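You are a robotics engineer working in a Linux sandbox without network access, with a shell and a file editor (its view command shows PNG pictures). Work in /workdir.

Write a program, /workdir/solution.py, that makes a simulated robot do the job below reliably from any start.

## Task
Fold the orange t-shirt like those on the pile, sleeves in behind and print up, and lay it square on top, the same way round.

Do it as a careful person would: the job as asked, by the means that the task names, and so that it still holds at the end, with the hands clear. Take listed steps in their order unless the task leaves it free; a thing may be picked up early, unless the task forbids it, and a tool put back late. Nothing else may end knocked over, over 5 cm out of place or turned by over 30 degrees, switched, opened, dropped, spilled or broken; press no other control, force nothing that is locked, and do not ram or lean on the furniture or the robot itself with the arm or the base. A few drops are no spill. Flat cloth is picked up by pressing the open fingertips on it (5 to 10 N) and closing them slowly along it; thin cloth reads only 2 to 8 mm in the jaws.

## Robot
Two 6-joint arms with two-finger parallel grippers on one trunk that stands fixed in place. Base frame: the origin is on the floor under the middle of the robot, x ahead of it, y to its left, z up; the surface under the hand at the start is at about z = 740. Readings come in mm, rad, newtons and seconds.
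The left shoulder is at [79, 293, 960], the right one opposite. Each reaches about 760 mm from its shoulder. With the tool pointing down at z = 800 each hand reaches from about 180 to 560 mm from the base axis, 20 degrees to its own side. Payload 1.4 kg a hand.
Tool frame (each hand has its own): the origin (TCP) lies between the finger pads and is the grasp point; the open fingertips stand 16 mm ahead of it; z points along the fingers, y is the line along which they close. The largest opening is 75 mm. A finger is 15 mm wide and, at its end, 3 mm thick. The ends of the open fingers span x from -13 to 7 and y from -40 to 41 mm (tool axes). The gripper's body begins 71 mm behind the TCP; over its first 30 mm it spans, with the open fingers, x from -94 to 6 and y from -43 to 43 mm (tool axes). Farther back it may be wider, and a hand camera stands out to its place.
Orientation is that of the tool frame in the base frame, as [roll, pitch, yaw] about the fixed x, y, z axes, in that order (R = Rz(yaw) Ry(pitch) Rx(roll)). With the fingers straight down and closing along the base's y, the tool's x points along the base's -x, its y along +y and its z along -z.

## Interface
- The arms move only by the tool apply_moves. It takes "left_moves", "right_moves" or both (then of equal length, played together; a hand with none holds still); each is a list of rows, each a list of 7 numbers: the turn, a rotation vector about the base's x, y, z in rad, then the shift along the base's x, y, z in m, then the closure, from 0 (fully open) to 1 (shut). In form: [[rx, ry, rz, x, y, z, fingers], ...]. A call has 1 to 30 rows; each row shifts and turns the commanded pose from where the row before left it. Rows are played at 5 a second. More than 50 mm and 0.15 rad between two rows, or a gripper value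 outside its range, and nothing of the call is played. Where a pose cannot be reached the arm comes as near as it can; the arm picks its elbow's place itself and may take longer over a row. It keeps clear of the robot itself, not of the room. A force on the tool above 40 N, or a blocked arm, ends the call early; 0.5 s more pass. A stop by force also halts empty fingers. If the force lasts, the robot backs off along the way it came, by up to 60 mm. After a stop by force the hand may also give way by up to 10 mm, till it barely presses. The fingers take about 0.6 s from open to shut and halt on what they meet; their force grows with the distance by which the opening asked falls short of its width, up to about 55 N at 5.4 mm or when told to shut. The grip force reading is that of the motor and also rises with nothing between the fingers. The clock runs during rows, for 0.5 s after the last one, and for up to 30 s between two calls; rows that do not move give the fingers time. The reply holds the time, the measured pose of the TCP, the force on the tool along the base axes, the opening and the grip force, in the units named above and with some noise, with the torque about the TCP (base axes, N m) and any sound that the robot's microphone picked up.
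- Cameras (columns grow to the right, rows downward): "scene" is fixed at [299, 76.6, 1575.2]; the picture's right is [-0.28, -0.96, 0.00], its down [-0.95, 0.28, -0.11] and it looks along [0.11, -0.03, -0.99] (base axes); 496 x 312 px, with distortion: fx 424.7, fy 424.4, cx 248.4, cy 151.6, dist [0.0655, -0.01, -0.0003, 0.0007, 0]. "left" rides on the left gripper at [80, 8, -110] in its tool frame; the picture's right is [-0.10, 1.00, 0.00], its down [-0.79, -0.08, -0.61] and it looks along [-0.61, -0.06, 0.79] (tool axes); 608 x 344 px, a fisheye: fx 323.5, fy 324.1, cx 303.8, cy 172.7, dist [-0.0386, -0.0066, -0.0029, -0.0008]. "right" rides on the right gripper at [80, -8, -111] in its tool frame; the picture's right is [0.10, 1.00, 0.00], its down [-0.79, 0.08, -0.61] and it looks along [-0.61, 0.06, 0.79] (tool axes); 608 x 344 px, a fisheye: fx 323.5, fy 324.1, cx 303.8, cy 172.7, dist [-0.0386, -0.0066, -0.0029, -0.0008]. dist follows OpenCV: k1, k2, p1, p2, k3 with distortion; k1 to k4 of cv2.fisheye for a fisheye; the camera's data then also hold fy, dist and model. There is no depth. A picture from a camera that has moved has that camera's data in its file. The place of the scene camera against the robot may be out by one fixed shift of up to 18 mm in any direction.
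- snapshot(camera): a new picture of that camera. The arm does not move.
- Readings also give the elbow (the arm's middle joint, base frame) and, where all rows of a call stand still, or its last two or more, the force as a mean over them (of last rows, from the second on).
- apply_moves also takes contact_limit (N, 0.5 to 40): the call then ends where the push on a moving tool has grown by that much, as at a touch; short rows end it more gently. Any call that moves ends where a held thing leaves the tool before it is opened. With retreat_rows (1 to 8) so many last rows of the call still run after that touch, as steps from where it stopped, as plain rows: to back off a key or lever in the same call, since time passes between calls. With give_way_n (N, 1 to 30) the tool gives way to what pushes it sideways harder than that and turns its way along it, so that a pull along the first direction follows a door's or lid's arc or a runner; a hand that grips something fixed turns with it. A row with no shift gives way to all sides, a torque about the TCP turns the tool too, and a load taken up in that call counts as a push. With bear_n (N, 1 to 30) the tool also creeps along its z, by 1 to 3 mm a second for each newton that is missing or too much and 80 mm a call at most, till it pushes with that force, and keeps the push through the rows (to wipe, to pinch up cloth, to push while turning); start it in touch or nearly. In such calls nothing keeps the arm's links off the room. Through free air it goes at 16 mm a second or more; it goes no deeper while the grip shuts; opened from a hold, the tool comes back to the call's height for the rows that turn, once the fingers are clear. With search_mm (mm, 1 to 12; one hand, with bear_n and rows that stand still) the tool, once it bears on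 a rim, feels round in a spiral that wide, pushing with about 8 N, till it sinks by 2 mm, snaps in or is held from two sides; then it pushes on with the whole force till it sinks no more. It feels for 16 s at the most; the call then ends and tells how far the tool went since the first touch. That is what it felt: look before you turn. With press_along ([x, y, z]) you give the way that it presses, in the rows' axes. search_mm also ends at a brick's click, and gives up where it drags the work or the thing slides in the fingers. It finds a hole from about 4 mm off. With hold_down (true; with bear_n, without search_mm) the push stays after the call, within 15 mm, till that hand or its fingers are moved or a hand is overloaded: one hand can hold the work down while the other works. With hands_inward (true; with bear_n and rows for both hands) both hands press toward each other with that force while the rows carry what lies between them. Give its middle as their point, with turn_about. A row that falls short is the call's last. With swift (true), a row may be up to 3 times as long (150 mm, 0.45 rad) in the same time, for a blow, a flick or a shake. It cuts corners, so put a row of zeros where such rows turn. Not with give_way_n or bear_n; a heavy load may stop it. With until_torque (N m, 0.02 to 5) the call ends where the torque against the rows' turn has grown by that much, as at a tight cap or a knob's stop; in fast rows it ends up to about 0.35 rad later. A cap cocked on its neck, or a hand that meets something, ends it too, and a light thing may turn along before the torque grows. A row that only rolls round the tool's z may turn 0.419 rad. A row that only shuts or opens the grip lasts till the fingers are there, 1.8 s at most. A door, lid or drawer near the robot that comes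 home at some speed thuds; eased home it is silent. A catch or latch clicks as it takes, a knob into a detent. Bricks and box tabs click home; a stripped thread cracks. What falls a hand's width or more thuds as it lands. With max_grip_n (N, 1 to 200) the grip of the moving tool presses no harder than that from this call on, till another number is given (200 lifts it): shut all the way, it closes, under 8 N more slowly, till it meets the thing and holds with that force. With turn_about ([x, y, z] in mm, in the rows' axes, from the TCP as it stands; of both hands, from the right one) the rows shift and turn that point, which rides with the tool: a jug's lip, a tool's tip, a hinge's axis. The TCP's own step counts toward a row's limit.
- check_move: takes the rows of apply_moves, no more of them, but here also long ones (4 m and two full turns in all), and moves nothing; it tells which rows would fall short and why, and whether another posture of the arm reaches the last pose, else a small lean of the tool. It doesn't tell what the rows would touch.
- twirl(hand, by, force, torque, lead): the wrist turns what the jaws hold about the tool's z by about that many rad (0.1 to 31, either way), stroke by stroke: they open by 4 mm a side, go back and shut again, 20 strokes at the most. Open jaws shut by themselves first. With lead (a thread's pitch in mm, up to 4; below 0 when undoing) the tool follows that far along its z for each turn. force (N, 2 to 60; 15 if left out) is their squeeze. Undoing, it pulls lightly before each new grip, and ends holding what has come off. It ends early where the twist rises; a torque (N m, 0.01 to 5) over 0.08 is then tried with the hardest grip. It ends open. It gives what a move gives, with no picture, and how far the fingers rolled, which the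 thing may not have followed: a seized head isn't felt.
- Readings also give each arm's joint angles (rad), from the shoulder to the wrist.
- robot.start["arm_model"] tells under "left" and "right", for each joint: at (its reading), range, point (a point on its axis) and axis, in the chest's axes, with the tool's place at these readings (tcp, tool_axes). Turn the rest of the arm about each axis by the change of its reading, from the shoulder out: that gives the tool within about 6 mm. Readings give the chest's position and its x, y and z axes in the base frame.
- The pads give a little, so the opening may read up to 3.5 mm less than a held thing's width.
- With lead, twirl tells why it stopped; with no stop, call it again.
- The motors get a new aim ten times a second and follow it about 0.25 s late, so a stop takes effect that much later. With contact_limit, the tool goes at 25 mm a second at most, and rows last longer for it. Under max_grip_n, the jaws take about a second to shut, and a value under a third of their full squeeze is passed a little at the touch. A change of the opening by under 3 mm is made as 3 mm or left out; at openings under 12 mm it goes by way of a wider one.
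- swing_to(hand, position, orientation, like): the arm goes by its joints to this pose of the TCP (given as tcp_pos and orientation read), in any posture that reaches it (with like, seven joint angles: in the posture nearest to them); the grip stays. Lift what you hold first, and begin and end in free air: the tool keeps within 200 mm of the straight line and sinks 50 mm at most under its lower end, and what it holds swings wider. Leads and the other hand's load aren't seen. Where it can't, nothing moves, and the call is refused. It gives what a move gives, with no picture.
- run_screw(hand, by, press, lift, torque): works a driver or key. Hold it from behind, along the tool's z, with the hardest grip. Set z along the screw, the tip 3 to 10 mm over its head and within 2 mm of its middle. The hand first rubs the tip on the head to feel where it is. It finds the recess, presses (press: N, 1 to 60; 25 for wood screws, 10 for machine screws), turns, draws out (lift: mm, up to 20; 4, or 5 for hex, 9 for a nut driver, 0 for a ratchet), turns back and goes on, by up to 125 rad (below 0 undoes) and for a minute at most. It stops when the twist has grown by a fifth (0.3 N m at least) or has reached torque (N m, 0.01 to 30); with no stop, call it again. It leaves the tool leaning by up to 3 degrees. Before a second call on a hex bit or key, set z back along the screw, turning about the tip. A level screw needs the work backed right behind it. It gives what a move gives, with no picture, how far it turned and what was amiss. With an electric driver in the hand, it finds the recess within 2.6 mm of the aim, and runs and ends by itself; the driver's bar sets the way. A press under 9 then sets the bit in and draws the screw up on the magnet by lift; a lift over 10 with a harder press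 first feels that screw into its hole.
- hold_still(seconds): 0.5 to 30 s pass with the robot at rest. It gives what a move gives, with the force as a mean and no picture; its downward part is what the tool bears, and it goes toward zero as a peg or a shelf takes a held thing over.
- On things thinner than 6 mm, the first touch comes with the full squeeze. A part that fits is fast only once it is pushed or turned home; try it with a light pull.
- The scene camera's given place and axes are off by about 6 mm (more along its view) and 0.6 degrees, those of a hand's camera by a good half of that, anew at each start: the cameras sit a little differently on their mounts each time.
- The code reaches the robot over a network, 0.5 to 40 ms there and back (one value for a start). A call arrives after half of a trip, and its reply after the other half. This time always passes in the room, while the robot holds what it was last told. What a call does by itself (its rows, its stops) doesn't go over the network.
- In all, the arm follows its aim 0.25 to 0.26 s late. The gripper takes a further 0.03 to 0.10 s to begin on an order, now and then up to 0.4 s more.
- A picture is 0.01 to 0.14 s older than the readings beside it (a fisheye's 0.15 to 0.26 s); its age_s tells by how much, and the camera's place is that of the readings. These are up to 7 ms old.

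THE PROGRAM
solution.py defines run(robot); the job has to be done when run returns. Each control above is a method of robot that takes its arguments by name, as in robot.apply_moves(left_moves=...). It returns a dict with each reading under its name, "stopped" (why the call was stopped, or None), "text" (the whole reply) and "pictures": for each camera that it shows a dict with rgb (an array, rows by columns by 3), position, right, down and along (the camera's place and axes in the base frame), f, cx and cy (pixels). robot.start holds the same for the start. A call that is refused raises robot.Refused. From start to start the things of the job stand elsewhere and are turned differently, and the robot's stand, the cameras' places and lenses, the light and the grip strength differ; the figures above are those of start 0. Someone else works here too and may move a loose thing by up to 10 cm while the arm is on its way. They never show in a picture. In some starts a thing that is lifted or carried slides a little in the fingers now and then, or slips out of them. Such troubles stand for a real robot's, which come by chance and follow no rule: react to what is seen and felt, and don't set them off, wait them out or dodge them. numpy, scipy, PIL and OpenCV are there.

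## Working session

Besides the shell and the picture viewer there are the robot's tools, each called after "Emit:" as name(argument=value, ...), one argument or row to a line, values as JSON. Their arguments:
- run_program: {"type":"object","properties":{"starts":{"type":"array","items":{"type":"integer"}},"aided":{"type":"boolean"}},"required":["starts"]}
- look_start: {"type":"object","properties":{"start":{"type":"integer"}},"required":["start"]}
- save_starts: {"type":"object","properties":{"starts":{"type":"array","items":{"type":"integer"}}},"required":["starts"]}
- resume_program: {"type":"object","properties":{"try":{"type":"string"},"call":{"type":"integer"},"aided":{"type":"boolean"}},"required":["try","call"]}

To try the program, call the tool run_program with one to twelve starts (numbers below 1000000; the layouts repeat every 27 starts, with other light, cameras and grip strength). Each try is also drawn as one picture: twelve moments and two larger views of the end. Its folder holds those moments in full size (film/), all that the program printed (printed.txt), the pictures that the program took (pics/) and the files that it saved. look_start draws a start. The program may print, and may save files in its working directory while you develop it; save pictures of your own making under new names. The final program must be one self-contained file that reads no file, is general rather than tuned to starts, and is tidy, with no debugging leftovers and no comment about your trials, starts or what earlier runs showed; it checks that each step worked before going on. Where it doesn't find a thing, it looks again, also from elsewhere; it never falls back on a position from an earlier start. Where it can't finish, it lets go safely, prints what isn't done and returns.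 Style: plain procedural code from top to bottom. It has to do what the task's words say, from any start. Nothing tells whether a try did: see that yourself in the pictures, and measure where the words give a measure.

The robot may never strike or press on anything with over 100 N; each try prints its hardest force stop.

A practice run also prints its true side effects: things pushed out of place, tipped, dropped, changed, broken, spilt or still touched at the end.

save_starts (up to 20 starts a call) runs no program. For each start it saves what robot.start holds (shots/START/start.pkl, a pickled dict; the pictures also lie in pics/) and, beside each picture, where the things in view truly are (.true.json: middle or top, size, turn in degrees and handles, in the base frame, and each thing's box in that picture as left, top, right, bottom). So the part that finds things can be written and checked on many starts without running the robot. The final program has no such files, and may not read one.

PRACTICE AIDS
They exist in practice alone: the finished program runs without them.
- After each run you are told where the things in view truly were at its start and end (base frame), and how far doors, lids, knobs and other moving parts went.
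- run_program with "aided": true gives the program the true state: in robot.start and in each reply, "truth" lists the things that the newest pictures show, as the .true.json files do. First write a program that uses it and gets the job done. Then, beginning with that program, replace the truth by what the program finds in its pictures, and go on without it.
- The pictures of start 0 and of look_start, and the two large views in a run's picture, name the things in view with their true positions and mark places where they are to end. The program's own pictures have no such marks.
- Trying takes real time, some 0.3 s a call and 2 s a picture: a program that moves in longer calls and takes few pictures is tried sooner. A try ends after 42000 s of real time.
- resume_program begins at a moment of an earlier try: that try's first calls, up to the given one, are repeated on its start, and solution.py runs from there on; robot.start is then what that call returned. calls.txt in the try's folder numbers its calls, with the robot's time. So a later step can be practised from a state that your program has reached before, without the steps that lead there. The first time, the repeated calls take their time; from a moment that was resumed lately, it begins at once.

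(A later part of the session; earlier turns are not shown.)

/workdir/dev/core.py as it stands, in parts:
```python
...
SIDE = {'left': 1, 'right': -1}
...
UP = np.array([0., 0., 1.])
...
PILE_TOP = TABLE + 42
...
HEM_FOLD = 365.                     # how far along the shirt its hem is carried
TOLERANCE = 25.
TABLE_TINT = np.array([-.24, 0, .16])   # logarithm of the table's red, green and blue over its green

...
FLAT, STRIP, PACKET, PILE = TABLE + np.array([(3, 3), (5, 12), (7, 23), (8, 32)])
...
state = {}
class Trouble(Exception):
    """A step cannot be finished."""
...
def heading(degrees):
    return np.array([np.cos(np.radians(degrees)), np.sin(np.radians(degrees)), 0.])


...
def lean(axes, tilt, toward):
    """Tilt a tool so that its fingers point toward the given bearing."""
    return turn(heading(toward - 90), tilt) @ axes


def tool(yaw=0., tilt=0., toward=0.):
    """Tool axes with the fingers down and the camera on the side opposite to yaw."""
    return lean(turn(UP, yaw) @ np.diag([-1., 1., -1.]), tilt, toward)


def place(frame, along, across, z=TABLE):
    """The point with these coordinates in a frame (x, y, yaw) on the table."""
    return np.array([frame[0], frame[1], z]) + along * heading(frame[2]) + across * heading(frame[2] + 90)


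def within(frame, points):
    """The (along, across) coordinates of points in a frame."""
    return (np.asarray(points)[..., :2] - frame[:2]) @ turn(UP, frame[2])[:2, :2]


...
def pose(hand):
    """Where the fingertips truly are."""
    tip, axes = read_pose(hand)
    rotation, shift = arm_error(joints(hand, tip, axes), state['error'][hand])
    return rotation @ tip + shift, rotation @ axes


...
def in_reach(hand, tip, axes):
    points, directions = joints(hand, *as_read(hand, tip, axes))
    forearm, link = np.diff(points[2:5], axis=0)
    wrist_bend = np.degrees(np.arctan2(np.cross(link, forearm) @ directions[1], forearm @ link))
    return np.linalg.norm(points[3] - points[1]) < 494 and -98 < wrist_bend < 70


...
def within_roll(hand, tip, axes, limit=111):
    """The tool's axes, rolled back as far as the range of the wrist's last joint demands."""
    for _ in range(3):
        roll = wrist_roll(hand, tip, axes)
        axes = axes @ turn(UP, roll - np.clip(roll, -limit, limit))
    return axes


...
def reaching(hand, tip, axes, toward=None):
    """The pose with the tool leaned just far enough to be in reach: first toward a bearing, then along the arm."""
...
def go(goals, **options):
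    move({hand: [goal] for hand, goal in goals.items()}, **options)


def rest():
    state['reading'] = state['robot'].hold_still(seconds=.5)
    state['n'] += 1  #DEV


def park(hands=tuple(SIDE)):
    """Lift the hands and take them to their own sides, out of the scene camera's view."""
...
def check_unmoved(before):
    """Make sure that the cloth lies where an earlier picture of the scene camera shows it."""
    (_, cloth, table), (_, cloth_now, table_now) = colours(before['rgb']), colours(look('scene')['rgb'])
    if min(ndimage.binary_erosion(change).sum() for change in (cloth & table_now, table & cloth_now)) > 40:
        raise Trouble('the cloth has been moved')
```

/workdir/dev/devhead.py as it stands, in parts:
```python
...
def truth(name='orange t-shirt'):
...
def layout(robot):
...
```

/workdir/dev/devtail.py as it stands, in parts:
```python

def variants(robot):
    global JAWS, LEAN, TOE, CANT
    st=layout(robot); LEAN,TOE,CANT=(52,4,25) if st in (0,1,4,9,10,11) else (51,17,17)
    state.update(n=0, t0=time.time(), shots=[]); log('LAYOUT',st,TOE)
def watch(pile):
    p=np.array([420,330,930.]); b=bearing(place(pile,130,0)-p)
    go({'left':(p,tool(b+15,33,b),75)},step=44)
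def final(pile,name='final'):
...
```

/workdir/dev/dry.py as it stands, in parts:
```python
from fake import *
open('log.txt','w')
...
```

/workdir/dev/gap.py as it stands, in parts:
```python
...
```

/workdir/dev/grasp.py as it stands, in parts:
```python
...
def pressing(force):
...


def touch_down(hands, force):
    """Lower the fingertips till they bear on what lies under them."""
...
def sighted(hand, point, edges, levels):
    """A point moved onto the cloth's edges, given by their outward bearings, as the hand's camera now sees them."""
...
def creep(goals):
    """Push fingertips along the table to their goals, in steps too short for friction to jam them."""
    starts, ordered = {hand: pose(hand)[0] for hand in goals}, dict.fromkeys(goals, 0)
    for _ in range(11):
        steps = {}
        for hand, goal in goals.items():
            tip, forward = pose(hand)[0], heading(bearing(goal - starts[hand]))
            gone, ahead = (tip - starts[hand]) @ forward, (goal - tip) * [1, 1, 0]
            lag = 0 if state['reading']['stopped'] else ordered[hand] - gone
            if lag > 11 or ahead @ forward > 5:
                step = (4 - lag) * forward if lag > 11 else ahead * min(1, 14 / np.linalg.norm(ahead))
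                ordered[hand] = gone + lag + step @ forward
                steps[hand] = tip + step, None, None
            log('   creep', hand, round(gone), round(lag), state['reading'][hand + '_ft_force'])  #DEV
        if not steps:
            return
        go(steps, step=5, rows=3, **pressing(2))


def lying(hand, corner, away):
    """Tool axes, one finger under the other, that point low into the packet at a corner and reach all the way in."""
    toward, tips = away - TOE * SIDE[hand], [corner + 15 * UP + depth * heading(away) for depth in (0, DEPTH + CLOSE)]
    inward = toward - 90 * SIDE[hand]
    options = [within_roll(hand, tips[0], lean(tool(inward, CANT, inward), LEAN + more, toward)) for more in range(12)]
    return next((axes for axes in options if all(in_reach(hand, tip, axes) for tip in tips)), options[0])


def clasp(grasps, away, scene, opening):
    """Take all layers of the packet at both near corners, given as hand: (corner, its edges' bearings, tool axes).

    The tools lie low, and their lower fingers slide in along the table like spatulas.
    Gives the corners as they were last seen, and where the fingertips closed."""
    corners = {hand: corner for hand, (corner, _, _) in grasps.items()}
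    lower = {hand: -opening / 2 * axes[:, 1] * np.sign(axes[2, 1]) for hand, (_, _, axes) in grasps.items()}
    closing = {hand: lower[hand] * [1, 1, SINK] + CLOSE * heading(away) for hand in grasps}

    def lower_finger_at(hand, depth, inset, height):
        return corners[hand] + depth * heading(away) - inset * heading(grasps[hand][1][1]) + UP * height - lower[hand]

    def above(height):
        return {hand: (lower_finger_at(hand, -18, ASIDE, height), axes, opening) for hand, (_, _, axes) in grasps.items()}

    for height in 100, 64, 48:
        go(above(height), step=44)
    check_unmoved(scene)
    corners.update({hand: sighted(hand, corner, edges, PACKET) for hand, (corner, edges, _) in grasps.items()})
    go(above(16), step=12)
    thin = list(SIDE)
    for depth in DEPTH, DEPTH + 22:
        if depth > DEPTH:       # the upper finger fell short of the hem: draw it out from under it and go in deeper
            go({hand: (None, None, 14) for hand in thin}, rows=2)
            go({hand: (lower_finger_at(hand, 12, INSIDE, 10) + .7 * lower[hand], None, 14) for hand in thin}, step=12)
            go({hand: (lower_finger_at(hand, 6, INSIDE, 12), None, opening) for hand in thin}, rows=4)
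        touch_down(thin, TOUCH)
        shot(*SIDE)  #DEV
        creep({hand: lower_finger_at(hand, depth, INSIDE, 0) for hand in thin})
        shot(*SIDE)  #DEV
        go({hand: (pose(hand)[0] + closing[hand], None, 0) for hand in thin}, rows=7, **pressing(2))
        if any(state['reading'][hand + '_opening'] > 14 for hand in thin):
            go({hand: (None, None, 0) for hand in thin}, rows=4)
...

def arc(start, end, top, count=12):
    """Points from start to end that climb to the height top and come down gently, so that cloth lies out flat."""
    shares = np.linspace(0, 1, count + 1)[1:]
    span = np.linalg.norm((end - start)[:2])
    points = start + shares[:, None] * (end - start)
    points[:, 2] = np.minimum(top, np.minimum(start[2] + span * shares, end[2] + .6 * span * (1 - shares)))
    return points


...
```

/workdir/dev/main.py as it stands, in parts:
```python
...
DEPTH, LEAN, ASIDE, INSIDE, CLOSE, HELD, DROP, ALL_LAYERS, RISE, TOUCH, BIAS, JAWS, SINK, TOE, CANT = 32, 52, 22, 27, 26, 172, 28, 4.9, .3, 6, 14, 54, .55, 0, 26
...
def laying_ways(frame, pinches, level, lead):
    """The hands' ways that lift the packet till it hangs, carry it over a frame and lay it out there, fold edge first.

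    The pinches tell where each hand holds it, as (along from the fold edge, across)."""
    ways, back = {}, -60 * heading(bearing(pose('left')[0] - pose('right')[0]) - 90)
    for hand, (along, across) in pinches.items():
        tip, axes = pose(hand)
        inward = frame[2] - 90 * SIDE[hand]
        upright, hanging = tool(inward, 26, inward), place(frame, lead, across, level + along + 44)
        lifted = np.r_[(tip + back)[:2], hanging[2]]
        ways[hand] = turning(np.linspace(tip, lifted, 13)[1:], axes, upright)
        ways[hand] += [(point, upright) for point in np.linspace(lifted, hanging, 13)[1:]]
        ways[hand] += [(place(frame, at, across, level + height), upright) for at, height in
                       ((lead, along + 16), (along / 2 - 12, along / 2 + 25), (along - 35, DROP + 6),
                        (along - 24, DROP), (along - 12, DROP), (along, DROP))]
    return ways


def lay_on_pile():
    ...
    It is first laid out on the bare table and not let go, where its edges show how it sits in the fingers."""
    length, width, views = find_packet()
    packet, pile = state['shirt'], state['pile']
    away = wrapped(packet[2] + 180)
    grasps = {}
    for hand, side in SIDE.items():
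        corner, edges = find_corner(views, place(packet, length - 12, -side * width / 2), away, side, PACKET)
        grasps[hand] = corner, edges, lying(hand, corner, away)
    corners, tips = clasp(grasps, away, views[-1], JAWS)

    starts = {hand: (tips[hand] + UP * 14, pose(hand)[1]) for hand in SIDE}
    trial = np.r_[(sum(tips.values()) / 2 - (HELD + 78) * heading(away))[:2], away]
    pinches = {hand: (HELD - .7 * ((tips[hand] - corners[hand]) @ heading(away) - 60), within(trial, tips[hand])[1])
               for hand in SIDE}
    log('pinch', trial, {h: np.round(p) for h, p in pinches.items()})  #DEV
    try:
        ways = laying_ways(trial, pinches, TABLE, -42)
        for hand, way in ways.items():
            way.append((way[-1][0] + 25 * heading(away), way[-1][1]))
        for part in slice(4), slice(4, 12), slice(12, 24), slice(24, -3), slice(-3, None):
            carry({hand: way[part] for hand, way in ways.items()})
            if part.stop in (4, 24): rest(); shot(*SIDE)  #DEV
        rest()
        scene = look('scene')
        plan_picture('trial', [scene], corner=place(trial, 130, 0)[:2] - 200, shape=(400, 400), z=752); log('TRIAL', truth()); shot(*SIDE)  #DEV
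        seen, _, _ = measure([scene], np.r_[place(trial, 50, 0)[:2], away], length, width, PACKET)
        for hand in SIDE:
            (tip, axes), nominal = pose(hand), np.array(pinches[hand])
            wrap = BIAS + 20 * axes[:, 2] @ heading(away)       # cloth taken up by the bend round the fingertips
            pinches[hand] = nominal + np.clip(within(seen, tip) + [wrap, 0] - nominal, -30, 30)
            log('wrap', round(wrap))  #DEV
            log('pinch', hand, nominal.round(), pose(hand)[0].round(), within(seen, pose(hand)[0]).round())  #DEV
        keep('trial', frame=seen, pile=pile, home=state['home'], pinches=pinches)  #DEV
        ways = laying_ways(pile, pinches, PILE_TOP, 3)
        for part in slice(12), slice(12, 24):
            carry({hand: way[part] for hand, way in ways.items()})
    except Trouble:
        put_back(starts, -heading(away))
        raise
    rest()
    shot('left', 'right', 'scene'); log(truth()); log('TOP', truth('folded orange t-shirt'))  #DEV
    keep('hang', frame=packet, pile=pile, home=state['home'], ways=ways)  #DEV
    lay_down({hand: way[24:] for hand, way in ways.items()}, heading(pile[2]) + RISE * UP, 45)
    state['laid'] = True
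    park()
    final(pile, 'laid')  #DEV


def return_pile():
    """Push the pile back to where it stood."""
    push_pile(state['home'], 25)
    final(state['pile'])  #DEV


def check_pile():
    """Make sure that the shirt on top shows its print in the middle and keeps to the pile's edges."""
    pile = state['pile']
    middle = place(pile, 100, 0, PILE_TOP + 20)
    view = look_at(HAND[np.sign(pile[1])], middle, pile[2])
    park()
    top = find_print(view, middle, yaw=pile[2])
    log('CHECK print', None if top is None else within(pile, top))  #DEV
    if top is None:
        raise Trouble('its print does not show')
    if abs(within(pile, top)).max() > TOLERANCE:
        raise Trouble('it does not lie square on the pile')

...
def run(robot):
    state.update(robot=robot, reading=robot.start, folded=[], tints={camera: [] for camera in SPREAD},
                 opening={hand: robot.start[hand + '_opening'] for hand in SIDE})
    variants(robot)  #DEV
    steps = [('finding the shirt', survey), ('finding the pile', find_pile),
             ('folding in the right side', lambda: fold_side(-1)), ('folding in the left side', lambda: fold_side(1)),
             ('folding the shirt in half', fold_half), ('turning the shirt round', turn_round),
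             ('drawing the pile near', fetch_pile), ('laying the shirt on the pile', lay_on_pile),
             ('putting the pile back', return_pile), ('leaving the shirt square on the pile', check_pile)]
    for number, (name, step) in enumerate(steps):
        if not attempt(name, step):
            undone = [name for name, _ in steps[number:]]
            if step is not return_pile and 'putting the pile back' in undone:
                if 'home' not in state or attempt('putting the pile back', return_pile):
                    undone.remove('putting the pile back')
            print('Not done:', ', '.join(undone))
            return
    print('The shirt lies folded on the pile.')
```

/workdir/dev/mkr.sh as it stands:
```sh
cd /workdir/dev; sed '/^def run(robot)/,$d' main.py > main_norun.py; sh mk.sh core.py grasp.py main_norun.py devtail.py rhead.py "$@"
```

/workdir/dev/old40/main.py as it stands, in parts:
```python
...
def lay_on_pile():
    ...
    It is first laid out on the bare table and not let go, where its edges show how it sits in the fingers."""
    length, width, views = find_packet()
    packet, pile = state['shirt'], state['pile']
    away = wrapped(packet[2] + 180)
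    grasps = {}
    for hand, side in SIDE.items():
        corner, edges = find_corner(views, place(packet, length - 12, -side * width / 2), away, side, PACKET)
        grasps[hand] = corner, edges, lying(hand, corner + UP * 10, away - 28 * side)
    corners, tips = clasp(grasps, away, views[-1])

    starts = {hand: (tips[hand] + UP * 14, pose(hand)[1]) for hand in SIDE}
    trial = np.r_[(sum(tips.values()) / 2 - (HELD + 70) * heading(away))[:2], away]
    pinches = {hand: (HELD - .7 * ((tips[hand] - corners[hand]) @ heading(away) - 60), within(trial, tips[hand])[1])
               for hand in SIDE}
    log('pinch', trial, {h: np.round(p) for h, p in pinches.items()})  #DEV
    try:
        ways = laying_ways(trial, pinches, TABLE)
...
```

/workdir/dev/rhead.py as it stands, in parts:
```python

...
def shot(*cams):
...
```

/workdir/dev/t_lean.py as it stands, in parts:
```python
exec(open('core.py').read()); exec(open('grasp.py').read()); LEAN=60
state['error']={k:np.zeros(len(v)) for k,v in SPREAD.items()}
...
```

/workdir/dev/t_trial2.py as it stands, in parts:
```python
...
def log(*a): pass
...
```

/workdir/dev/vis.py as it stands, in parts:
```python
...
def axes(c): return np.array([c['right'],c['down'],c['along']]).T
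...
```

```bash
cd /workdir/runs; for r in 046_start405 047_start405; do echo $r; grep -v "look_at\|park" $r/log.txt | cut -c1-190; done; cd ../dev; sed -i 's/^for T,S,pitch in .*/for T,S,pitch in ((18,15,58),(18,15,60),(18,15,62),(16,17,62),(16,18,60),(18,15,64)):/' t_low2.py; python3 t_low2.py
```

```text
046_start405
START (np.float64(23.48554190262159), 405)
 c210 lay_down t=258/42 |l [387 -49 813] e=[-5 -2  3] re=1 tilt=25 op=7.7 |r [ 427 -170  816] e=[-5  3  6] re=1 tilt=27 op=6.6
 c211 lay_down t=259/62 |l [414 -44 811] e=[-1 -4  1] re=1 tilt=27 op=7.7 |r [ 453 -165  809] e=[-2  1 -1] re=1 tilt=27 op=6.6
{'name': 'orange t-shirt', 'centre': [384.0, -127.0, 797.0], 'corners': [[270.0, -66.0, 789.0], [327.0, -247.0, 788.0], [478.0, -193.0, 799.0], [423.0, -23.0, 798.0]], 'top_z': 842.0, 'own_c
TOP {'name': 'folded orange t-shirt', 'centre': [399.0, -119.0, 771.0], 'size': [189.0, 229.0, 21.0], 'yaw': -73.0, 'tilt': 0, 'foot_top_z': [761.0, 782.0]}
 c214 lay_down t=261/90 |l [461 -23 822] e=[ 3  3 -2] re=1 tilt=26 op=28.0 |r [ 499 -155  823] e=[ 2 -2 -1] re=0 tilt=26 op=28.3
 c215 lay_down t=262/97 |l [454 -24 882] e=[  2   4 -15] re=2 tilt=24 op=28.0 |r [ 488 -156  883] e=[ -5  -2 -14] re=2 tilt=26 op=28.3
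REP plain piece [ 7. -1.] -1 771.0 corners [[6, 89], [8, -101], [190, 88], [207, -81]] hem [[200.0, 57.0], [189.0, -62.0]] neck [197.   3.] 797.0 top 825.0 z 796.0
 c221 stroke t=277/118 |l [398 -15 906] e=[1 5 4] re=1 tilt=26 op=19.9 |r [ 456 -202  902] e=[ 2 -7  0] re=0 tilt=26 op=19.9
 c222 stroke t=278/120 |l [407 -58 834] e=[-3  0  2] re=1 tilt=26 op=19.9 |r [ 447 -155  837] e=[5 2 5] re=1 tilt=26 op=19.9
 c223 stroke t=279/127 |l [411 -61 817] e=[ 1 -3  3] re=1 tilt=26 op=19.9 |r [ 442 -156  815] e=[1 1 1] re=0 tilt=26 op=19.9
 c224 stroke t=280/143 |l [411 -60 800] e=[ 2 -2  4] re=1 tilt=26 op=19.9 |r [ 440 -156  796] e=[-1  0  0] re=0 tilt=26 op=19.9
 c225 stroke t=282/169 |l [424 -50 798] e=[ -8 -11   2] re=2 tilt=28 op=19.9 |r [ 463 -157  792] e=[-8  0 -4] re=2 tilt=26 op=19.9
 c228 stroke t=283/195 |l [423 -39 832] e=[ -1  11 -26] re=3 tilt=24 op=19.9 |r [ 463 -157  839] e=[  0   0 -13] re=1 tilt=27 op=19.9
REP h14 piece [ 7. -1.] -1 771.0 corners [[8, 89], [9, -101], [200, 98], [211, -83]] hem [[205.0, 61.0], [190.0, -63.0]] neck [207.   7.] 788.0 top 817.0 z 795.0
 c234 stroke t=298/224 |l [397 -11 904] e=[0 8 2] re=1 tilt=26 op=19.9 |r [ 459 -200  905] e=[ 6 -5  3] re=0 tilt=26 op=19.9
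 c235 stroke t=299/226 |l [410 -60 835] e=[ 1 -2  3] re=1 tilt=26 op=19.9 |r [ 445 -154  837] e=[3 3 5] re=1 tilt=26 op=19.9
 c236 stroke t=300/230 |l [411 -61 817] e=[ 2 -3  3] re=1 tilt=27 op=19.9 |r [ 441 -156  815] e=[0 1 1] re=0 tilt=26 op=19.9
 c237 touch_down t=302/246 |l [411 -61 803] e=[  1   0 -14] re=0 tilt=27 op=19.9 |r [ 441 -157  803] e=[ -1  -1 -12] re=0 tilt=26 op=19.9
 c238 touch_down t=303/271 |l [411 -61 796] e=[ 0  0 -7] re=0 tilt=27 op=19.9 |r [ 441 -156  794] e=[ 1  1 -9] re=0 tilt=26 op=19.9
 c239 touch_down t=305/295 |l [412 -61 795] e=[ 0  0 -1] re=0 tilt=27 op=19.9 |r [ 441 -155  792] e=[ 0  0 -2] re=0 tilt=27 op=19.9
 c240 stroke t=306/314 |l [420 -58 796] e=[-10 -12   0] re=2 tilt=28 op=19.9 |r [ 447 -156  787] e=[-18   0  -5] re=3 tilt=27 op=19.9
 c243 stroke t=307/341 |l [421 -46 828] e=[  1  12 -28] re=3 tilt=25 op=19.9 |r [ 455 -155  832] e=[  8   1 -16] re=1 tilt=27 op=19.9
REP bear2 piece [ 7. -1.] -1 771.0 corners [[8, 88], [12, -102], [200, 98], [212, -83]] hem [[207.0, 62.0], [193.0, -65.0]] neck [211.   8.] 788.0 top 815.0 z 794.0
047_start405
START (np.float64(23.48554190262159), 405)
 c210 lay_down t=258/46 |l [387 -50 814] e=[-5 -3  4] re=1 tilt=25 op=7.7 |r [ 428 -171  816] e=[-4  3  6] re=1 tilt=27 op=6.6
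 c211 lay_down t=259/68 |l [415 -44 811] e=[ 0 -4  1] re=1 tilt=27 op=7.7 |r [ 453 -165  810] e=[-2  1  0] re=1 tilt=27 op=6.6
{'name': 'orange t-shirt', 'centre': [383.0, -127.0, 797.0], 'corners': [[269.0, -66.0, 789.0], [327.0, -247.0, 788.0], [478.0, -193.0, 800.0], [424.0, -24.0, 799.0]], 'top_z': 842.0, 'own_c
TOP {'name': 'folded orange t-shirt', 'centre': [399.0, -119.0, 771.0], 'size': [189.0, 229.0, 21.0], 'yaw': -73.0, 'tilt': 0, 'foot_top_z': [761.0, 782.0]}
 c214 lay_down t=261/98 |l [460 -21 821] e=[ 3  5 -3] re=1 tilt=25 op=28.0 |r [ 500 -153  823] e=[ 2 -1 -1] re=0 tilt=26 op=28.3
 c215 lay_down t=262/109 |l [454 -24 882] e=[  1   3 -15] re=2 tilt=24 op=28.0 |r [ 488 -156  883] e=[ -5  -2 -14] re=2 tilt=26 op=28.3
 c216 stroke t=263/110 |l [393 -26 909] e=[ 1 -5  7] re=1 tilt=27 op=20.3 |r [ 451 -194  907] e=[2 2 5] re=1 tilt=26 op=20.3
 c217 stroke t=264/112 |l [403 -54 841] e=[-2  6  9] re=1 tilt=27 op=20.3 |r [ 442 -158  844] e=[ 6  0 12] re=2 tilt=26 op=20.3
 c218 stroke t=265/118 |l [404 -59 812] e=[-1  0 -2] re=0 tilt=26 op=20.3 |r [ 435 -159  812] e=[-1 -1 -2] re=0 tilt=26 op=20.3
 c219 touch_down t=267/141 |l [407 -63 805] e=[ 3 -4 -7] re=1 tilt=26 op=20.3 |r [ 436 -159  800] e=[  1   0 -12] re=0 tilt=26 op=20.3
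 c220 touch_down t=268/167 |l [406 -62 799] e=[ 0  0 -6] re=0 tilt=26 op=20.3 |r [ 436 -159  793] e=[ 0  0 -7] re=0 tilt=26 op=20.3
 c221 touch_down t=270/194 |l [406 -62 798] e=[ 0  0 -1] re=0 tilt=26 op=20.3 |r [ 437 -159  792] e=[ 1  0 -1] re=0 tilt=26 op=20.3
   creep left 0 0 [0.6, 0.4, 4.6]
   creep right 0 0 [0.2, -0.6, 4.9]
 c222 creep t=271/217 |l [410 -60 797] e=[-8 -4 -1] re=1 tilt=27 op=20.3 |r [ 440 -158  788] e=[-11  -1  -4] re=2 tilt=26 op=19.9
   creep left 5 9 [-6.0, 3.4, 4.8]
   creep right 3 11 [-8.4, -2.6, 3.1]
 c223 creep t=272/247 |l [414 -59 797] e=[-9 -5  0] re=2 tilt=27 op=20.3 |r [ 440 -158  787] e=[ 8  1 -1] re=1 tilt=26 op=19.9
   creep left 9 19 [-8.2, 3.7, 4.5]
   creep right 3 3 [6.1, -0.6, 6.8]
 c224 creep t=274/288 |l [414 -63 796] e=[14  4 -1] re=1 tilt=27 op=20.3 |r [ 442 -158  788] e=[-12  -2   1] re=2 tilt=27 op=19.9
   creep left 7 6 [1.4, -0.3, 6.3]
   creep right 6 15 [-9.6, -1.6, 4.5]
 c225 creep t=275/323 |l [417 -59 797] e=[-8 -5  1] re=0 tilt=27 op=20.3 |r [ 441 -158  787] e=[10  2  0] re=1 tilt=27 op=19.9
   creep left 11 16 [-5.7, 1.8, 3.8]
   creep right 4 5 [4.0, -0.4, 5.1]
 c226 creep t=276/359 |l [415 -62 797] e=[8 3 0] re=0 tilt=28 op=20.3 |r [ 444 -157  788] e=[-11  -1   1] re=2 tilt=27 op=19.9
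   creep left 8 7 [1.6, -2.6, 5.6]
   creep right 7 17 [-7.2, -1.7, 4.6]
 c227 creep t=277/395 |l [418 -60 797] e=[-9 -6  0] re=0 tilt=28 op=20.3 |r [ 442 -157  787] e=[11  2 -1] re=2 tilt=27 op=19.9
   creep left 11 17 [-4.9, 0.4, 3.4]
   creep right 5 5 [2.6, -0.6, 6.4]
 c228 creep t=278/431 |l [416 -62 797] e=[9 4 0] re=0 tilt=28 op=20.3 |r [ 445 -157  787] e=[-11  -1   0] re=2 tilt=27 op=19.9
   creep left 8 7 [3.2, -1.4, 6.7]
   creep right 8 17 [-9.7, -2.2, 5.3]
 c229 creep t=279/465 |l [418 -59 797] e=[-9 -6  0] re=0 tilt=28 op=20.3 |r [ 444 -157  787] e=[11  1  0] re=2 tilt=27 op=19.9
   creep left 12 18 [-7.3, 3.3, 3.9]
   creep right 7 5 [2.7, -0.4, 5.8]
 c230 creep t=281/500 |l [416 -61 797] e=[10  5  0] re=1 tilt=29 op=20.3 |r [ 445 -157  788] e=[-12  -2   1] re=2 tilt=27 op=19.9
   creep left 9 7 [2.4, -2.5, 5.6]
   creep right 9 18 [-5.9, -1.3, 4.4]
 c231 creep t=282/531 |l [418 -59 797] e=[-9 -6  0] re=0 tilt=29 op=20.3 |r [ 444 -157  787] e=[12  2 -1] re=2 tilt=27 op=20.3
   creep left 12 17 [-4.7, -0.6, 3.9]
   creep right 7 5 [4.4, 0.8, 5.4]
 c232 creep t=283/561 |l [416 -61 797] e=[10  4 -1] re=0 tilt=29 op=20.3 |r [ 446 -157  787] e=[-12  -1   0] re=2 tilt=27 op=19.9
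 c235 stroke t=284/596 |l [410 -47 829] e=[ -6  15 -28] re=4 tilt=25 op=20.3 |r [ 453 -155  830] e=[  6   2 -17] re=1 tilt=27 op=20.3
REP creep32 piece [ 8. -1.] -1 771.0 corners [[7, 88], [8, -101], [195, 92], [208, -80]] hem [[202.0, 62.0], [189.0, -61.0]] neck [198.   6.] 786.0 top 819.0 z 795.0
 c241 stroke t=299/627 |l [393 -18 905] e=[1 3 3] re=1 tilt=26 op=19.9 |r [ 452 -201  904] e=[ 4 -5  2] re=0 tilt=26 op=19.6
 c242 stroke t=300/629 |l [404 -59 833] e=[0 0 1] re=1 tilt=26 op=19.9 |r [ 441 -156  838] e=[4 3 6] re=1 tilt=26 op=19.6
 c243 stroke t=301/639 |l [405 -62 817] e=[ 1 -2  3] re=0 tilt=26 op=19.9 |r [ 437 -158  814] e=[0 1 0] re=0 tilt=26 op=19.6
 c244 stroke t=303/656 |l [406 -61 802] e=[ 1 -2  3] re=1 tilt=27 op=19.9 |r [ 436 -158  798] e=[-1  1 -1] re=0 tilt=26 op=19.6
 c245 stroke t=304/682 |l [429 -50 799] e=[-7 -7  0] re=2 tilt=27 op=19.9 |r [ 465 -153  794] e=[-7  0 -5] re=1 tilt=26 op=19.6
 c248 stroke t=305/704 |l [427 -43 839] e=[ -2   7 -20] re=2 tilt=25 op=19.9 |r [ 465 -154  843] e=[ -1  -1 -11] re=1 tilt=26 op=19.6
REP h17 piece [ 8. -1.] -1 771.0 corners [[11, 88], [13, -101], [208, 95], [212, -84]] hem [[203.0, 64.0], [191.0, -62.0]] neck [213.   7.] 784.0 top 815.0 z 794.0
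 c254 stroke t=321/729 |l [392 -18 904] e=[0 4 2] re=1 tilt=26 op=19.6 |r [ 451 -200  905] e=[ 2 -4  3] re=0 tilt=26 op=19.9
 c255 stroke t=322/731 |l [407 -58 836] e=[2 1 4] re=1 tilt=26 op=19.6 |r [ 442 -158  837] e=[6 0 5] re=1 tilt=26 op=19.9
 c256 stroke t=324/733 |l [407 -63 818] e=[ 2 -4  4] re=1 tilt=27 op=19.6 |r [ 436 -158  813] e=[ 0  0 -1] re=0 tilt=26 op=19.9
 c257 touch_down t=325/746 |l [407 -64 803] e=[  0  -1 -15] re=0 tilt=27 op=19.6 |r [ 436 -158  801] e=[  0   0 -12] re=0 tilt=26 op=19.9
 c258 touch_down t=327/771 |l [407 -64 796] e=[ 0  0 -8] re=0 tilt=27 op=19.6 |r [ 436 -158  793] e=[ 0  0 -8] re=0 tilt=26 op=19.9
 c259 touch_down t=328/807 |l [407 -64 795] e=[ 0  0 -1] re=0 tilt=27 op=19.6 |r [ 437 -157  792] e=[ 1  0 -1] re=0 tilt=26 op=19.9
   creep left 0 0 [0.5, 0.8, 4.7]
   creep right 0 0 [-0.2, -1.4, 4.9]
 c260 creep t=329/836 |l [410 -61 794] e=[-10  -2  -1] re=2 tilt=27 op=19.6 |r [ 440 -157  789] e=[-11  -4  -3] re=2 tilt=27 op=19.9
   creep left 4 10 [-5.8, 4.4, 4.2]
   creep right 3 11 [-6.9, -3.9, 4.2]
 c261 creep t=330/867 |l [412 -60 794] e=[-12  -3   0] re=2 tilt=26 op=19.6 |r [ 441 -156  788] e=[ 9  3 -1] re=1 tilt=27 op=19.9
   creep left 5 23 [-9.0, 3.9, 5.5]
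   creep right 4 3 [5.0, -1.4, 5.3]
 c262 creep t=332/906 |l [410 -64 795] e=[16  2  1] re=2 tilt=27 op=19.2 |r [ 442 -156  788] e=[-13  -4  -1] re=2 tilt=27 op=19.9
   creep left 3 6 [2.2, -1.2, 6.3]
   creep right 5 16 [-9.4, -4.6, 4.6]
 c263 creep t=333/938 |l [412 -61 794] e=[-11  -2   0] re=1 tilt=26 op=19.6 |r [ 441 -156  788] e=[11  3  0] re=1 tilt=27 op=19.9
   creep left 6 18 [-7.5, 4.5, 3.1]
   creep right 5 4 [4.9, -1.4, 4.9]
 c264 creep t=334/971 |l [411 -64 794] e=[11  1  0] re=1 tilt=27 op=19.2 |r [ 442 -156  787] e=[-13  -4   0] re=2 tilt=27 op=19.9
   creep left 3 6 [1.1, -0.7, 5.1]
   creep right 5 18 [-9.4, -4.4, 4.3]
 c265 creep t=335/1004 |l [413 -61 794] e=[-11  -2   0] re=1 tilt=27 op=19.6 |r [ 442 -156  788] e=[13  4  0] re=2 tilt=27 op=19.9
   creep left 6 18 [-7.4, 5.6, 3.5]
   creep right 5 4 [6.3, -3.0, 5.3]
 c266 creep t=336/1035 |l [411 -64 795] e=[11  1  0] re=1 tilt=27 op=19.2 |r [ 442 -156  787] e=[-13  -4   0] re=2 tilt=27 op=19.9
   creep left 3 7 [2.0, -0.2, 7.5]
   creep right 5 18 [-6.9, -3.6, 4.3]
 c267 creep t=337/1065 |l [412 -61 794] e=[-12  -2   0] re=1 tilt=27 op=19.6 |r [ 442 -156  787] e=[13  4  0] re=2 tilt=27 op=19.9
   creep left 6 18 [-7.5, 3.7, 5.3]
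   creep right 5 4 [5.2, -2.5, 5.8]
 c268 creep t=338/1098 |l [411 -64 794] e=[12  2  0] re=1 tilt=27 op=19.2 |r [ 442 -156  787] e=[-13  -4   0] re=2 tilt=27 op=19.9
   creep left 4 6 [2.9, -1.2, 6.2]
   creep right 5 18 [-5.9, -4.1, 4.3]
 c269 creep t=340/1130 |l [413 -61 794] e=[-11  -2   0] re=1 tilt=27 op=19.6 |r [ 442 -156  788] e=[13  4  0] re=2 tilt=27 op=19.6
   creep left 6 18 [-8.7, 4.8, 4.6]
   creep right 5 4 [7.2, -1.6, 5.2]
 c270 creep t=341/1163 |l [411 -64 795] e=[11  1  1] re=1 tilt=27 op=19.2 |r [ 443 -155  787] e=[-13  -4   0] re=2 tilt=27 op=19.9
 c273 stroke t=342/1197 |l [409 -58 829] e=[ -2   6 -26] re=2 tilt=25 op=19.6 |r [ 450 -149  829] e=[  7   7 -18] re=1 tilt=27 op=19.9
REP creep32 piece [ 9. -2.] -1 771.0 corners [[11, 89], [14, -100], [207, 95], [214, -84]] hem [[203.0, 65.0], [192.0, -62.0]] neck [215.   8.] 783.0 top 815.0 z 794.0
T18 S15 P58: upper [29. -9. 48.] inner(from lower finger) 46 bodylow 31 cam [-32. 129.  77.] xtilt -8 tilt 59 jam 1.37 slope 31 twist 36 | l roll -98 (-115,-84) .. .. .. .. .. .. .. .. .. | r roll 78 (69,87) .. .. .. .. .. .. .. .. ..
T18 S15 P60: upper [27. -9. 49.] inner(from lower finger) 44 bodylow 28 cam [-34. 130.  75.] xtilt -7 tilt 61 jam 1.48 slope 29 twist 36 | l roll -97 (-114,-84) .. .. .. .. .. .. .. .. .. | r roll 79 (70,87) .. .. .. .. .. .. .. .. ..
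T18 S15 P62: upper [25. -8. 50.] inner(from lower finger) 43 bodylow 26 cam [-37. 130.  72.] xtilt -7 tilt 63 jam 1.61 slope 27 twist 35 | l roll -97 (-114,-84) .. .. .. .. X. .. .. .. .. | r roll 79 (71,88) .. .. .. .. .. .. .. .. ..
T16 S17 P62: upper [26. -7. 50.] inner(from lower finger) 42 bodylow 25 cam [-37. 131.  70.] xtilt -8 tilt 63 jam 1.63 slope 27 twist 35 | l roll -96 (-113,-84) .. .. .. .. X. .. .. .. .. | r roll 79 (70,87) .. .. .. .. .. .. .. .. ..
T16 S18 P60: upper [27. -8. 49.] inner(from lower finger) 41 bodylow 27 cam [-32. 132.  72.] xtilt -9 tilt 62 jam 1.49 slope 29 twist 36 | l roll -97 (-114,-83) .. .. .. .. .. .. .. .. .. | r roll 78 (69,87) .. .. .. .. .. .. .. .. ..
T18 S15 P64: upper [24. -8. 51.] inner(from lower finger) 42 bodylow 23 cam [-39. 131.  70.] xtilt -7 tilt 65 jam 1.76 slope 25 twist 35 | l roll -97 (-113,-85) .. .. .. .. X. .. X. .. X. | r roll 80 (72,88) .. .. .. .. .. .. .. .. ..
```

```bash
cd /workdir/dev; cat layq.py; python3 layq.py 045 405 406 408 409 411 412 413 414 415 416 417 418; python3 gap.py 045; cat /workdir/runs/045_start405/printed.txt; ls /workdir/runs/045_start405
```

```text
import sys,re,ast,glob,numpy as np
np.set_printoptions(precision=0,suppress=True,linewidth=200)
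run=sys.argv[1]
for st in sys.argv[2:]:
    X=open(glob.glob(f'/workdir/runs/{run}_start{st}*')[0]+'/log.txt').read()
    if 'STEP laying' not in X: continue
    pre,post=X.split('STEP laying',1); post=post.split('STEP putting')[0]
    fits=re.findall(r'\npile \[(.*?)\] ([\d.]+)',pre.split('shove')[-1]); m=np.array(max(fits,key=lambda f:float(f[1]))[0].split(),float)
    a=np.radians(m[2]); R=np.array([[np.cos(a),-np.sin(a)],[np.sin(a),np.cos(a)]]); w=lambda p:((np.array(p)[...,:2]-m[:2])@R).round().astype(int).tolist()
    tops=[ast.literal_eval(l[4:]) for l in post.split('\n') if l.startswith('TOP')]
    T=[ast.literal_eval(l) for l in post.split('\n') if l.startswith('{')]
    s=f"{st} {re.search('LAYOUT.*',X)[0][7:]} yaw {m[2]:.0f} top "+' '.join('-' if t is None else str((np.array(w(t['centre']))-[114,0]).tolist())+('' if t['centre'][2]>760 else 'B') for t in tops)
    s+=' '+re.search(r'seen frame (\[.*?\] \S+)',post)[1]
    h=T[1]; low=min(h['corners'],key=lambda c:c[2]); s+=f" hang low {w(low)} z{low[2]:.0f}"
    f=T[-1]; c=sorted(w(f['corners'])); s+=f" | fold {c[0][0]},{c[1][0]} far {c[2][0]},{c[3][0]} neck {w(f['neck'])} hem {[x[0] for x in w(f['own_corners'][:2])]} sides {sorted(x[1] for x in c)} top {f['top_z']:.0f}"
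    print(s)
    if 'TRIAL' in post:
        t=ast.literal_eval(re.search(r'TRIAL (.*)',post)[1]); mm=np.array(re.findall(r'-?\d+\.?\d*',re.findall('MEASURE.*',post)[-1]),float)
        a=np.radians(mm[2]); R2=np.array([[np.cos(a),-np.sin(a)],[np.sin(a),np.cos(a)]]); w2=lambda p:((np.array(p)[...,:2]-mm[:2])@R2).round().astype(int).tolist()
        if t: print('      trial',mm[3:],sorted(w2(t['corners'])),'neck',w2(t['neck']),'pinch',[re.findall(r'\[(.*?)\]',l)[-1] for l in re.findall('pinch (?:left|right).*',post)])
405 0 4 yaw 18 top [7, -3] [7, -3] [ 7. -1.] -1.0 hang low [-6, -108] z845 | fold 15,16 far 211,213 neck [203, -2] hem [208, 195] sides [-102, -84, 72, 88] top 825
      trial [189. 189.] [[1, 91], [9, -99], [161, 84], [163, -91]] neck [131, -1] pinch ['147.  67.', '140. -65.']
406 1 4 yaw 11 top [7, 0] [7, 0] [7. 3.] -1.9 hang low [37, 92] z841 | fold 12,24 far 201,212 neck [209, -6] hem [204, 198] sides [-104, -104, 90, 98] top 819
      trial [216. 196.] [[2, -100], [3, 101], [159, 96], [167, -106]] neck [133, -13] pinch ['144.  68.', '152. -73.']
408 3 17 yaw 29 top [11, 0] [11, 0] [11.  3.] -1.3 hang low [-19, -100] z853 | fold 17,20 far 209,213 neck [220, 6] hem [201, 200] sides [-110, -100, 91, 93] top 824
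      trial [241. 206.] [[10, -96], [11, 104], [161, 105], [177, -100]] neck [146, 1] pinch ['153.  66.', '160. -54.']
409 4 4 yaw -23 top [12, -4] [12, -4] [11. -2.] -1.1 hang low [-11, 97] z830 | fold 18,19 far 195,210 neck [203, -1] hem [202, 142] sides [-83, -80, 87, 110] top 829
      trial [227. 204.] [[-5, 96], [14, -91], [162, -115], [164, 87]] neck [155, -15] pinch ['154.  71.', '153. -48.']
411 6 17 yaw -29 top [4, 2] [4, 2] [4. 4.] -0.7 hang low [-22, 85] z831 | fold 3,9 far 211,220 neck [191, 2] hem [206, 213] sides [-89, -86, 92, 93] top 820
      trial [218. 182.] [[-7, 92], [-2, -88], [151, -89], [152, 97]] neck [115, 10] pinch ['147.  59.', '135. -67.']
412 7 17 yaw 19 top [7, 5] [7, 5] [7. 6.] -0.8 hang low [-3, -98] z839 | fold 12,13 far 206,215 neck [204, 7] hem [194, 203] sides [-99, -89, 91, 91] top 822
      trial [218. 199.] [[-4, 96], [0, -94], [152, 103], [154, -96]] neck [131, 7] pinch ['147.  78.', '137. -68.']
413 8 17 yaw -28 top [12, -2] [13, -1] [12. -0.] -0.5 hang low [38, -96] z855 | fold 18,26 far 211,227 neck [211, -15] hem [221, 199] sides [-88, -86, 101, 102] top 825
      trial [226. 197.] [[5, 93], [7, -97], [164, -102], [176, 88]] neck [147, -24] pinch ['158.  58.', '149. -58.']
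414 9 4 yaw -6 top [1, -2] [1, -2] [ 1. -0.] -1.1 hang low [-11, -95] z838 | fold 9,20 far 211,212 neck [197, 2] hem [196, 199] sides [-91, -74, 90, 98] top 824
      trial [209. 192.] [[-4, -92], [-3, 97], [151, 93], [153, -93]] neck [125, -2] pinch ['138.  63.', '138. -52.']
415 10 4 yaw 24 top [6, 1] [6, 1] [5. 4.] -1.5 hang low [34, 98] z839 | fold 101,170 far 212,229 neck [228, 157] hem [228, 200] sides [-88, -70, 214, 257] top 841
      trial [217. 184.] [[9, 99], [12, -88], [134, 89], [162, -91]] neck [126, -7] pinch ['127.  70.', '144. -64.']
416 11 4 yaw 40 top [4, 6] [4, 6] [4. 7.] -0.5 hang low [-3, 87] z823 | fold 10,14 far 209,211 neck [213, -7] hem [194, 180] sides [-103, -88, 84, 85] top 820
      trial [228. 190.] [[1, 96], [4, -93], [156, 87], [167, -88]] neck [138, -7] pinch ['147.  63.', '152. -65.']
417 12 17 yaw 40 top [1, 6] [1, 6] [1. 8.] -1.1 hang low [-39, -97] z829 | fold -4,11 far 187,199 neck [191, -7] hem [192, 173] sides [-102, -99, 67, 87] top 824
      trial [217. 186.] [[-8, -92], [-3, 97], [139, 93], [152, -102]] neck [122, -3] pinch ['139.  62.', '137. -53.']
418 13 17 yaw -13 top [18, -3] [18, -3] [18.  1.] -1.9 hang low [38, 95] z830 | fold 21,46 far 223,243 neck [227, 2] hem [236, 207] sides [-96, -75, 86, 110] top 824
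      trial [217. 205.] [[6, -91], [10, 99], [164, -103], [164, 90]] neck [140, -7] pinch ['143.  61.', '140. -59.']
045_start405 L0 <213x191 n231 g31/36> [ 61 237  0.] -175 <224x186 n228 g31/35> [122 77  0.] -89 <226x193 n215 g32/34> [ -6 -11  0.] 2 <226x190 n215 g32/33>
045_start406 L1 <204x211 n228 g23/34> [ 78 260  0.] -172 <223x199 n226 g20/31> [119 67  0.] -83 <220x198 n224 g21/31> [ -8 -11  0.] 1 <220x198 n223 g21/31>
045_start408 L3 <217x204 n229 g30/37> [ 55 288  0.] -161 <220x196 n226 g32/37> [134 66  0.] -75 <235x199 n229 g33/35> [4 0 0.] -1 <235x201 n228 g33/35>
045_start409 L4 <208x199 n227 g22/40> [ 94 182  0.] -169 <222x187 n229 g28/40> [126 73  0.] -83 <227x188 n219 g27/38> [-3 -2 0.] 1 <226x186 n219 g27/38>
045_start411 L6 <202x189 n211 g28/13> [ 52 187  0.] -179 <214x182 n213 g28/8> [127 71  0.] -89 <219x182 n220 g28/6> [ -1 -12  0.] 1 <219x183 n219 g28/6>
045_start412 L7 <213x198 n221 g25/27> [ 55 235  0.] -161 <226x192 n221 g22/25> [122 66  0.] -78 <222x199 n222 g24/23> [ -2 -11  0.] 3 <223x198 n222 g24/23>
045_start413 L8 <206x202 n223 g26/35> [ 84 212  0.] -161 <219x191 n226 g29/34> [127 77  0.] -85 <227x188 n219 g28/33> [-1 -8 0.] 5 <226x187 n218 g28/33>
045_start414 L9 <205x197 n217 g22/24> [ 51 227  0.] 173 <214x190 n215 g20/24> [135 85  0.] 84 <216x192 n212 g21/23> [-6 20 0.] -5 <214x192 n212 g21/23>
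045_start415 L10 <211x187 n222 g23/20> [ 47 223  0.] 174 <215x184 n213 g21/20> [127 86  0.] 85 <219x185 n211 g20/26> [ 3 18 0.] 4 <217x185 n209 g21/26>
045_start416 L11 <204x200 n224 g38/47> [ 72 124  0.] -160 <224x189 n225 g40/47> [124 81  0.] -84 <228x187 n227 g39/47> [-6 -2 0.] -1 <227x186 n225 g39/46>
045_start417 L12 <209x187 n215 g18/34> [ 50 209  0.] -156 <216x187 n222 g19/35> [130 69  0.] -76 <221x195 n224 g19/35> [ 7 -15  0.] -5 <219x192 n221 g19/35>
045_start418 L13 <204x202 n221 g21/18> [ 88 344  0.] -180 <211x191 n221 g22/18> [144 66  0.] -83 <218x192 n213 g23/18> [ 1 -6 0.] 5 <222x191 n211 g23/18>
The shirt lies folded on the pile.
calls.txt
film
film.png
final.png
half.pkl
halfway.pkl
halfway.png
hang.pkl
laid.png
log.txt
packet.png
pics
printed.txt
seq.png
sides.pkl
solution.py
step1.png
step2.png
strip.png
trial.pkl
trial.png
turned.pkl
turned.png
```

```bash
cd /workdir/dev; mkdir -p old45; cp core.py grasp.py main.py devtail.py old45/
python3 - <<'EOF'
import re
g=open('grasp.py').read()
g=g.replace("""    for _ in range(11):
        steps = {}""","""    for _ in range(14):
        steps = {}""")
g=g.replace("ahead * min(1, 14 / np.linalg.norm(ahead))","ahead * min(1, min(14, 21 - lag) / np.linalg.norm(ahead))")
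a=g.index("def lying("); b=g.index("def arc(")
g=g[:a]+'''def lying(hand, corner, away):
    """Tool axes, one finger under the other, that point low into the packet at a corner and reach all the way in.

    They are toed in and canted, so that the two grippers' bodies keep clear of each other."""
    toward, tips = away - 18 * SIDE[hand], [corner + 15 * UP + depth * heading(away) for depth in (0, CLASP_DEPTH)]
    inward = toward - 90 * SIDE[hand]
    options = [within_roll(hand, tips[0], lean(tool(inward, 15, inward), tilt, toward)) for tilt in (62, 60, 58, 56, 64, 66)]
    return next((axes for axes in options if all(in_reach(hand, tip, axes) for tip in tips)), options[0])


def clasp(grasps, away, scene, opening=57.):
    """Take all layers of the packet at both near corners, given as hand: (corner, its edges' bearings, tool axes).

    The tools lie low, and their lower fingers slide in along the table like spatulas, the last part while they shut.
    Gives the corners as they were last seen, and where the fingertips closed."""
    corners = {hand: corner for hand, (corner, _, _) in grasps.items()}
    lower = {hand: -opening / 2 * axes[:, 1] * np.sign(axes[2, 1]) for hand, (_, _, axes) in grasps.items()}
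    hands, last_part = list(grasps), 26

    def lower_finger_at(hand, depth, inset, height):
        return corners[hand] + depth * heading(away) - inset * heading(grasps[hand][1][1]) + UP * height - lower[hand]

    def above(height):
        return {hand: (lower_finger_at(hand, -18, 22, height), grasps[hand][2], opening) for hand in hands}

    for repeat, depth in enumerate(CLASP_DEPTH + np.array([0, 11, 11])):
        if repeat:      # a layer was missed: draw the fingers right out before opening them wide
            go({hand: (None, None, 14) for hand in hands}, rows=2)
            go({hand: (lower_finger_at(hand, -18, 27, 14) + .7 * lower[hand], None, 14) for hand in hands}, step=12)
        else:
            go(above(100), step=44)
        for height in 64, 48:
            go(above(height), step=44)
        if not repeat:
            check_unmoved(scene)
        corners.update({hand: sighted(hand, corners[hand], grasps[hand][1], PACKET) for hand in hands})
        go(above(16), step=12)
        touch_down(hands, 4)
        shot(*SIDE)  #DEV
        creep({hand: lower_finger_at(hand, depth - last_part, 27, 0) for hand in hands})
        shot(*SIDE)  #DEV
        go({hand: (pose(hand)[0] + lower[hand] * [1, 1, .62] + last_part * heading(away), None, 0) for hand in hands},
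           rows=7, **pressing(2))
        if any(state['reading'][hand + '_opening'] > 14 for hand in hands):
            go({hand: (None, None, 0) for hand in hands}, rows=4)
        shot(*SIDE)  #DEV
        for hand in SIDE: log('   held', hand, within(np.r_[corners[hand][:2], away], pose(hand)[0]).round(), state['reading'][hand + '_opening'])  #DEV
        hands = [hand for hand in hands if state['reading'][hand + '_opening'] < ALL_LAYERS]
        if not hands:
            break
    if not all(map(holds, SIDE)):
        raise Trouble('the cloth could not be picked up')
    return corners, {hand: pose(hand)[0] for hand in SIDE}


'''+g[b:]
open('grasp.py','w').write(g)

c=open('core.py').read()
c=c.replace("""TOLERANCE = 25.
""","""CLASP_DEPTH = 63.                   # how far the fingers reach into the open end of the folded shirt
ALL_LAYERS = 5.3                    # the least that the jaws read with every layer of it between them
TOLERANCE = 25.
""")
open('core.py','w').write(c)

m=open('main.py').read()
m=re.sub(r"\nDEPTH, LEAN.*\n","",m)
m=m.replace("""(along - 35, DROP + 6),
                        (along - 24, DROP), (along - 12, DROP), (along, DROP))]""","""(along - 35, 34),
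                        (along - 24, 28), (along - 12, 28), (along, 28))]""")
m=m.replace("clasp(grasps, away, views[-1], JAWS)","clasp(grasps, away, views[-1])")
m=m.replace("(HELD + 78)","250").replace("(HELD - .7 *","(172 - .7 *").replace("BIAS + 20","14 + 20").replace("RISE * UP",".3 * UP")
m=m.replace("""    state['laid'] = True
    park()
    final(pile, 'laid')  #DEV
""","""    state['laid'] = True


def smooth_out():
    \"\"\"Stroke the shirt on the pile toward its collar with both hands, which flattens the ridge left by the fingers.\"\"\"
    pile = state['pile']

    def hands_at(along, across, height):
        return {hand: (*reaching(hand, place(pile, along, side * across, PILE_TOP + height),
                                 tool(pile[2] - 90 * side, 26, pile[2] - 90 * side)), 20) for hand, side in SIDE.items()}

    go(hands_at(160, 80, 120), step=44)
    rest(); shot('scene'); log(truth())  #DEV
    for height in 20, 16:
        go(hands_at(145, 52, 75), step=20)
        go(hands_at(145, 52, 32), step=12)
        go(hands_at(145, 52, height), step=8)
        go(hands_at(180, 58, height), step=8)
        shot(*SIDE)  #DEV
        go({hand: (pose(hand)[0] + 75 * UP, None, None) for hand in SIDE}, step=20)
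    park()
    final(pile, 'laid')  #DEV
""")
m=m.replace("""('laying the shirt on the pile', lay_on_pile),
             ('putting the pile back', return_pile), ('leaving the shirt square on the pile', check_pile)]""","""('laying the shirt on the pile', lay_on_pile),
             ('smoothing the shirt', smooth_out), ('putting the pile back', return_pile),
             ('leaving the shirt square on the pile', check_pile)]""")
open('main.py','w').write(m)

t=open('devtail.py').read()
a=t.index("def variants"); b=t.index("def watch")
t=t[:a]+"""def variants(robot):
    state.update(n=0, t0=time.time(), shots=[]); log('LAYOUT', layout(robot) if robot.start.get('truth') else -1, 0)
"""+t[b:]
open('devtail.py','w').write(t)
EOF
head -12 main.py; sh mk.sh core.py grasp.py main.py devtail.py rhead.py; python3 dry.py 0 1 3 4 6 7 8 9 10 11 12 13 2>&1 | tail -20; grep -c '??' /workdir/tmp/dry/log.txt; grep -B0 -A1 '??' /workdir/tmp/dry/log.txt | grep -v '??' | cut -c1-100 | head -20; grep -n "=====" /workdir/tmp/dry/log.txt
```

```text
# ---------------------------------------------------------------- finding the shirt and the pile


def survey():
    """Find the open shirt and, from its outline in several views, the errors of the arms and cameras."""
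    state['error'] = {name: np.zeros(len(spread)) for name, spread in SPREAD.items()}
    views = [look(hand) for hand in SIDE]
    park()
    views.append(look('scene'))
    shirt = match_outline(views, SHIRT, np.array([260., 0, 0]), FLAT, reach=400, spin=180)
The shirt lies folded on the pile.
The shirt lies folded on the pile.
The shirt lies folded on the pile.
The shirt lies folded on the pile.
The shirt lies folded on the pile.
The shirt lies folded on the pile.
The shirt lies folded on the pile.
The shirt lies folded on the pile.
The shirt lies folded on the pile.
The shirt lies folded on the pile.
The shirt lies folded on the pile.
The shirt lies folded on the pile.
47
 c203 smooth_out t=242/8 |l [ 496 -104  877] e=[0 0 0] re=0 tilt=34 op=20 |r [ 447 -209  877] e=[0 0
--
 c208 smooth_out t=248/9 |l [ 496 -104  873] e=[0 0 0] re=0 tilt=34 op=20 |r [ 447 -209  873] e=[0 0
--
 c204 smooth_out t=244/10 |l [ 484 -119  877] e=[0 0 0] re=0 tilt=35 op=20 |r [ 424 -218  877] e=[0 
--
 c209 smooth_out t=250/10 |l [ 484 -119  873] e=[0 0 0] re=0 tilt=34 op=20 |r [ 424 -218  873] e=[0 
--
 c204 smooth_out t=245/6 |l [ 461 -119  877] e=[0 0 0] re=0 tilt=32 op=20 |r [ 401 -218  877] e=[0 0
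--
 c205 smooth_out t=246/6 |l [ 428 -106  857] e=[0 0 0] re=0 tilt=30 op=20 |r [ 374 -195  857] e=[0 0
--
 c209 smooth_out t=251/6 |l [ 461 -119  873] e=[0 0 0] re=0 tilt=32 op=20 |r [ 401 -218  873] e=[0 0
--
 c195 smooth_out t=226/7 |l [477 -59 877] e=[0 0 0] re=0 tilt=27 op=20 |r [ 459 -174  877] e=[0 0 0]
--
 c196 smooth_out t=227/7 |l [441 -60 857] e=[0 0 0] re=0 tilt=26 op=20 |r [ 425 -162  857] e=[0 0 0]
--
 c200 smooth_out t=232/8 |l [477 -59 873] e=[0 0 0] re=0 tilt=27 op=20 |r [ 459 -174  873] e=[0 0 0]
--
1:===== 0
464:===== 1
923:===== 3
1386:===== 4
1867:===== 6
2375:===== 7
2834:===== 8
3321:===== 9
3791:===== 10
4254:===== 11
4715:===== 12
5179:===== 13
```

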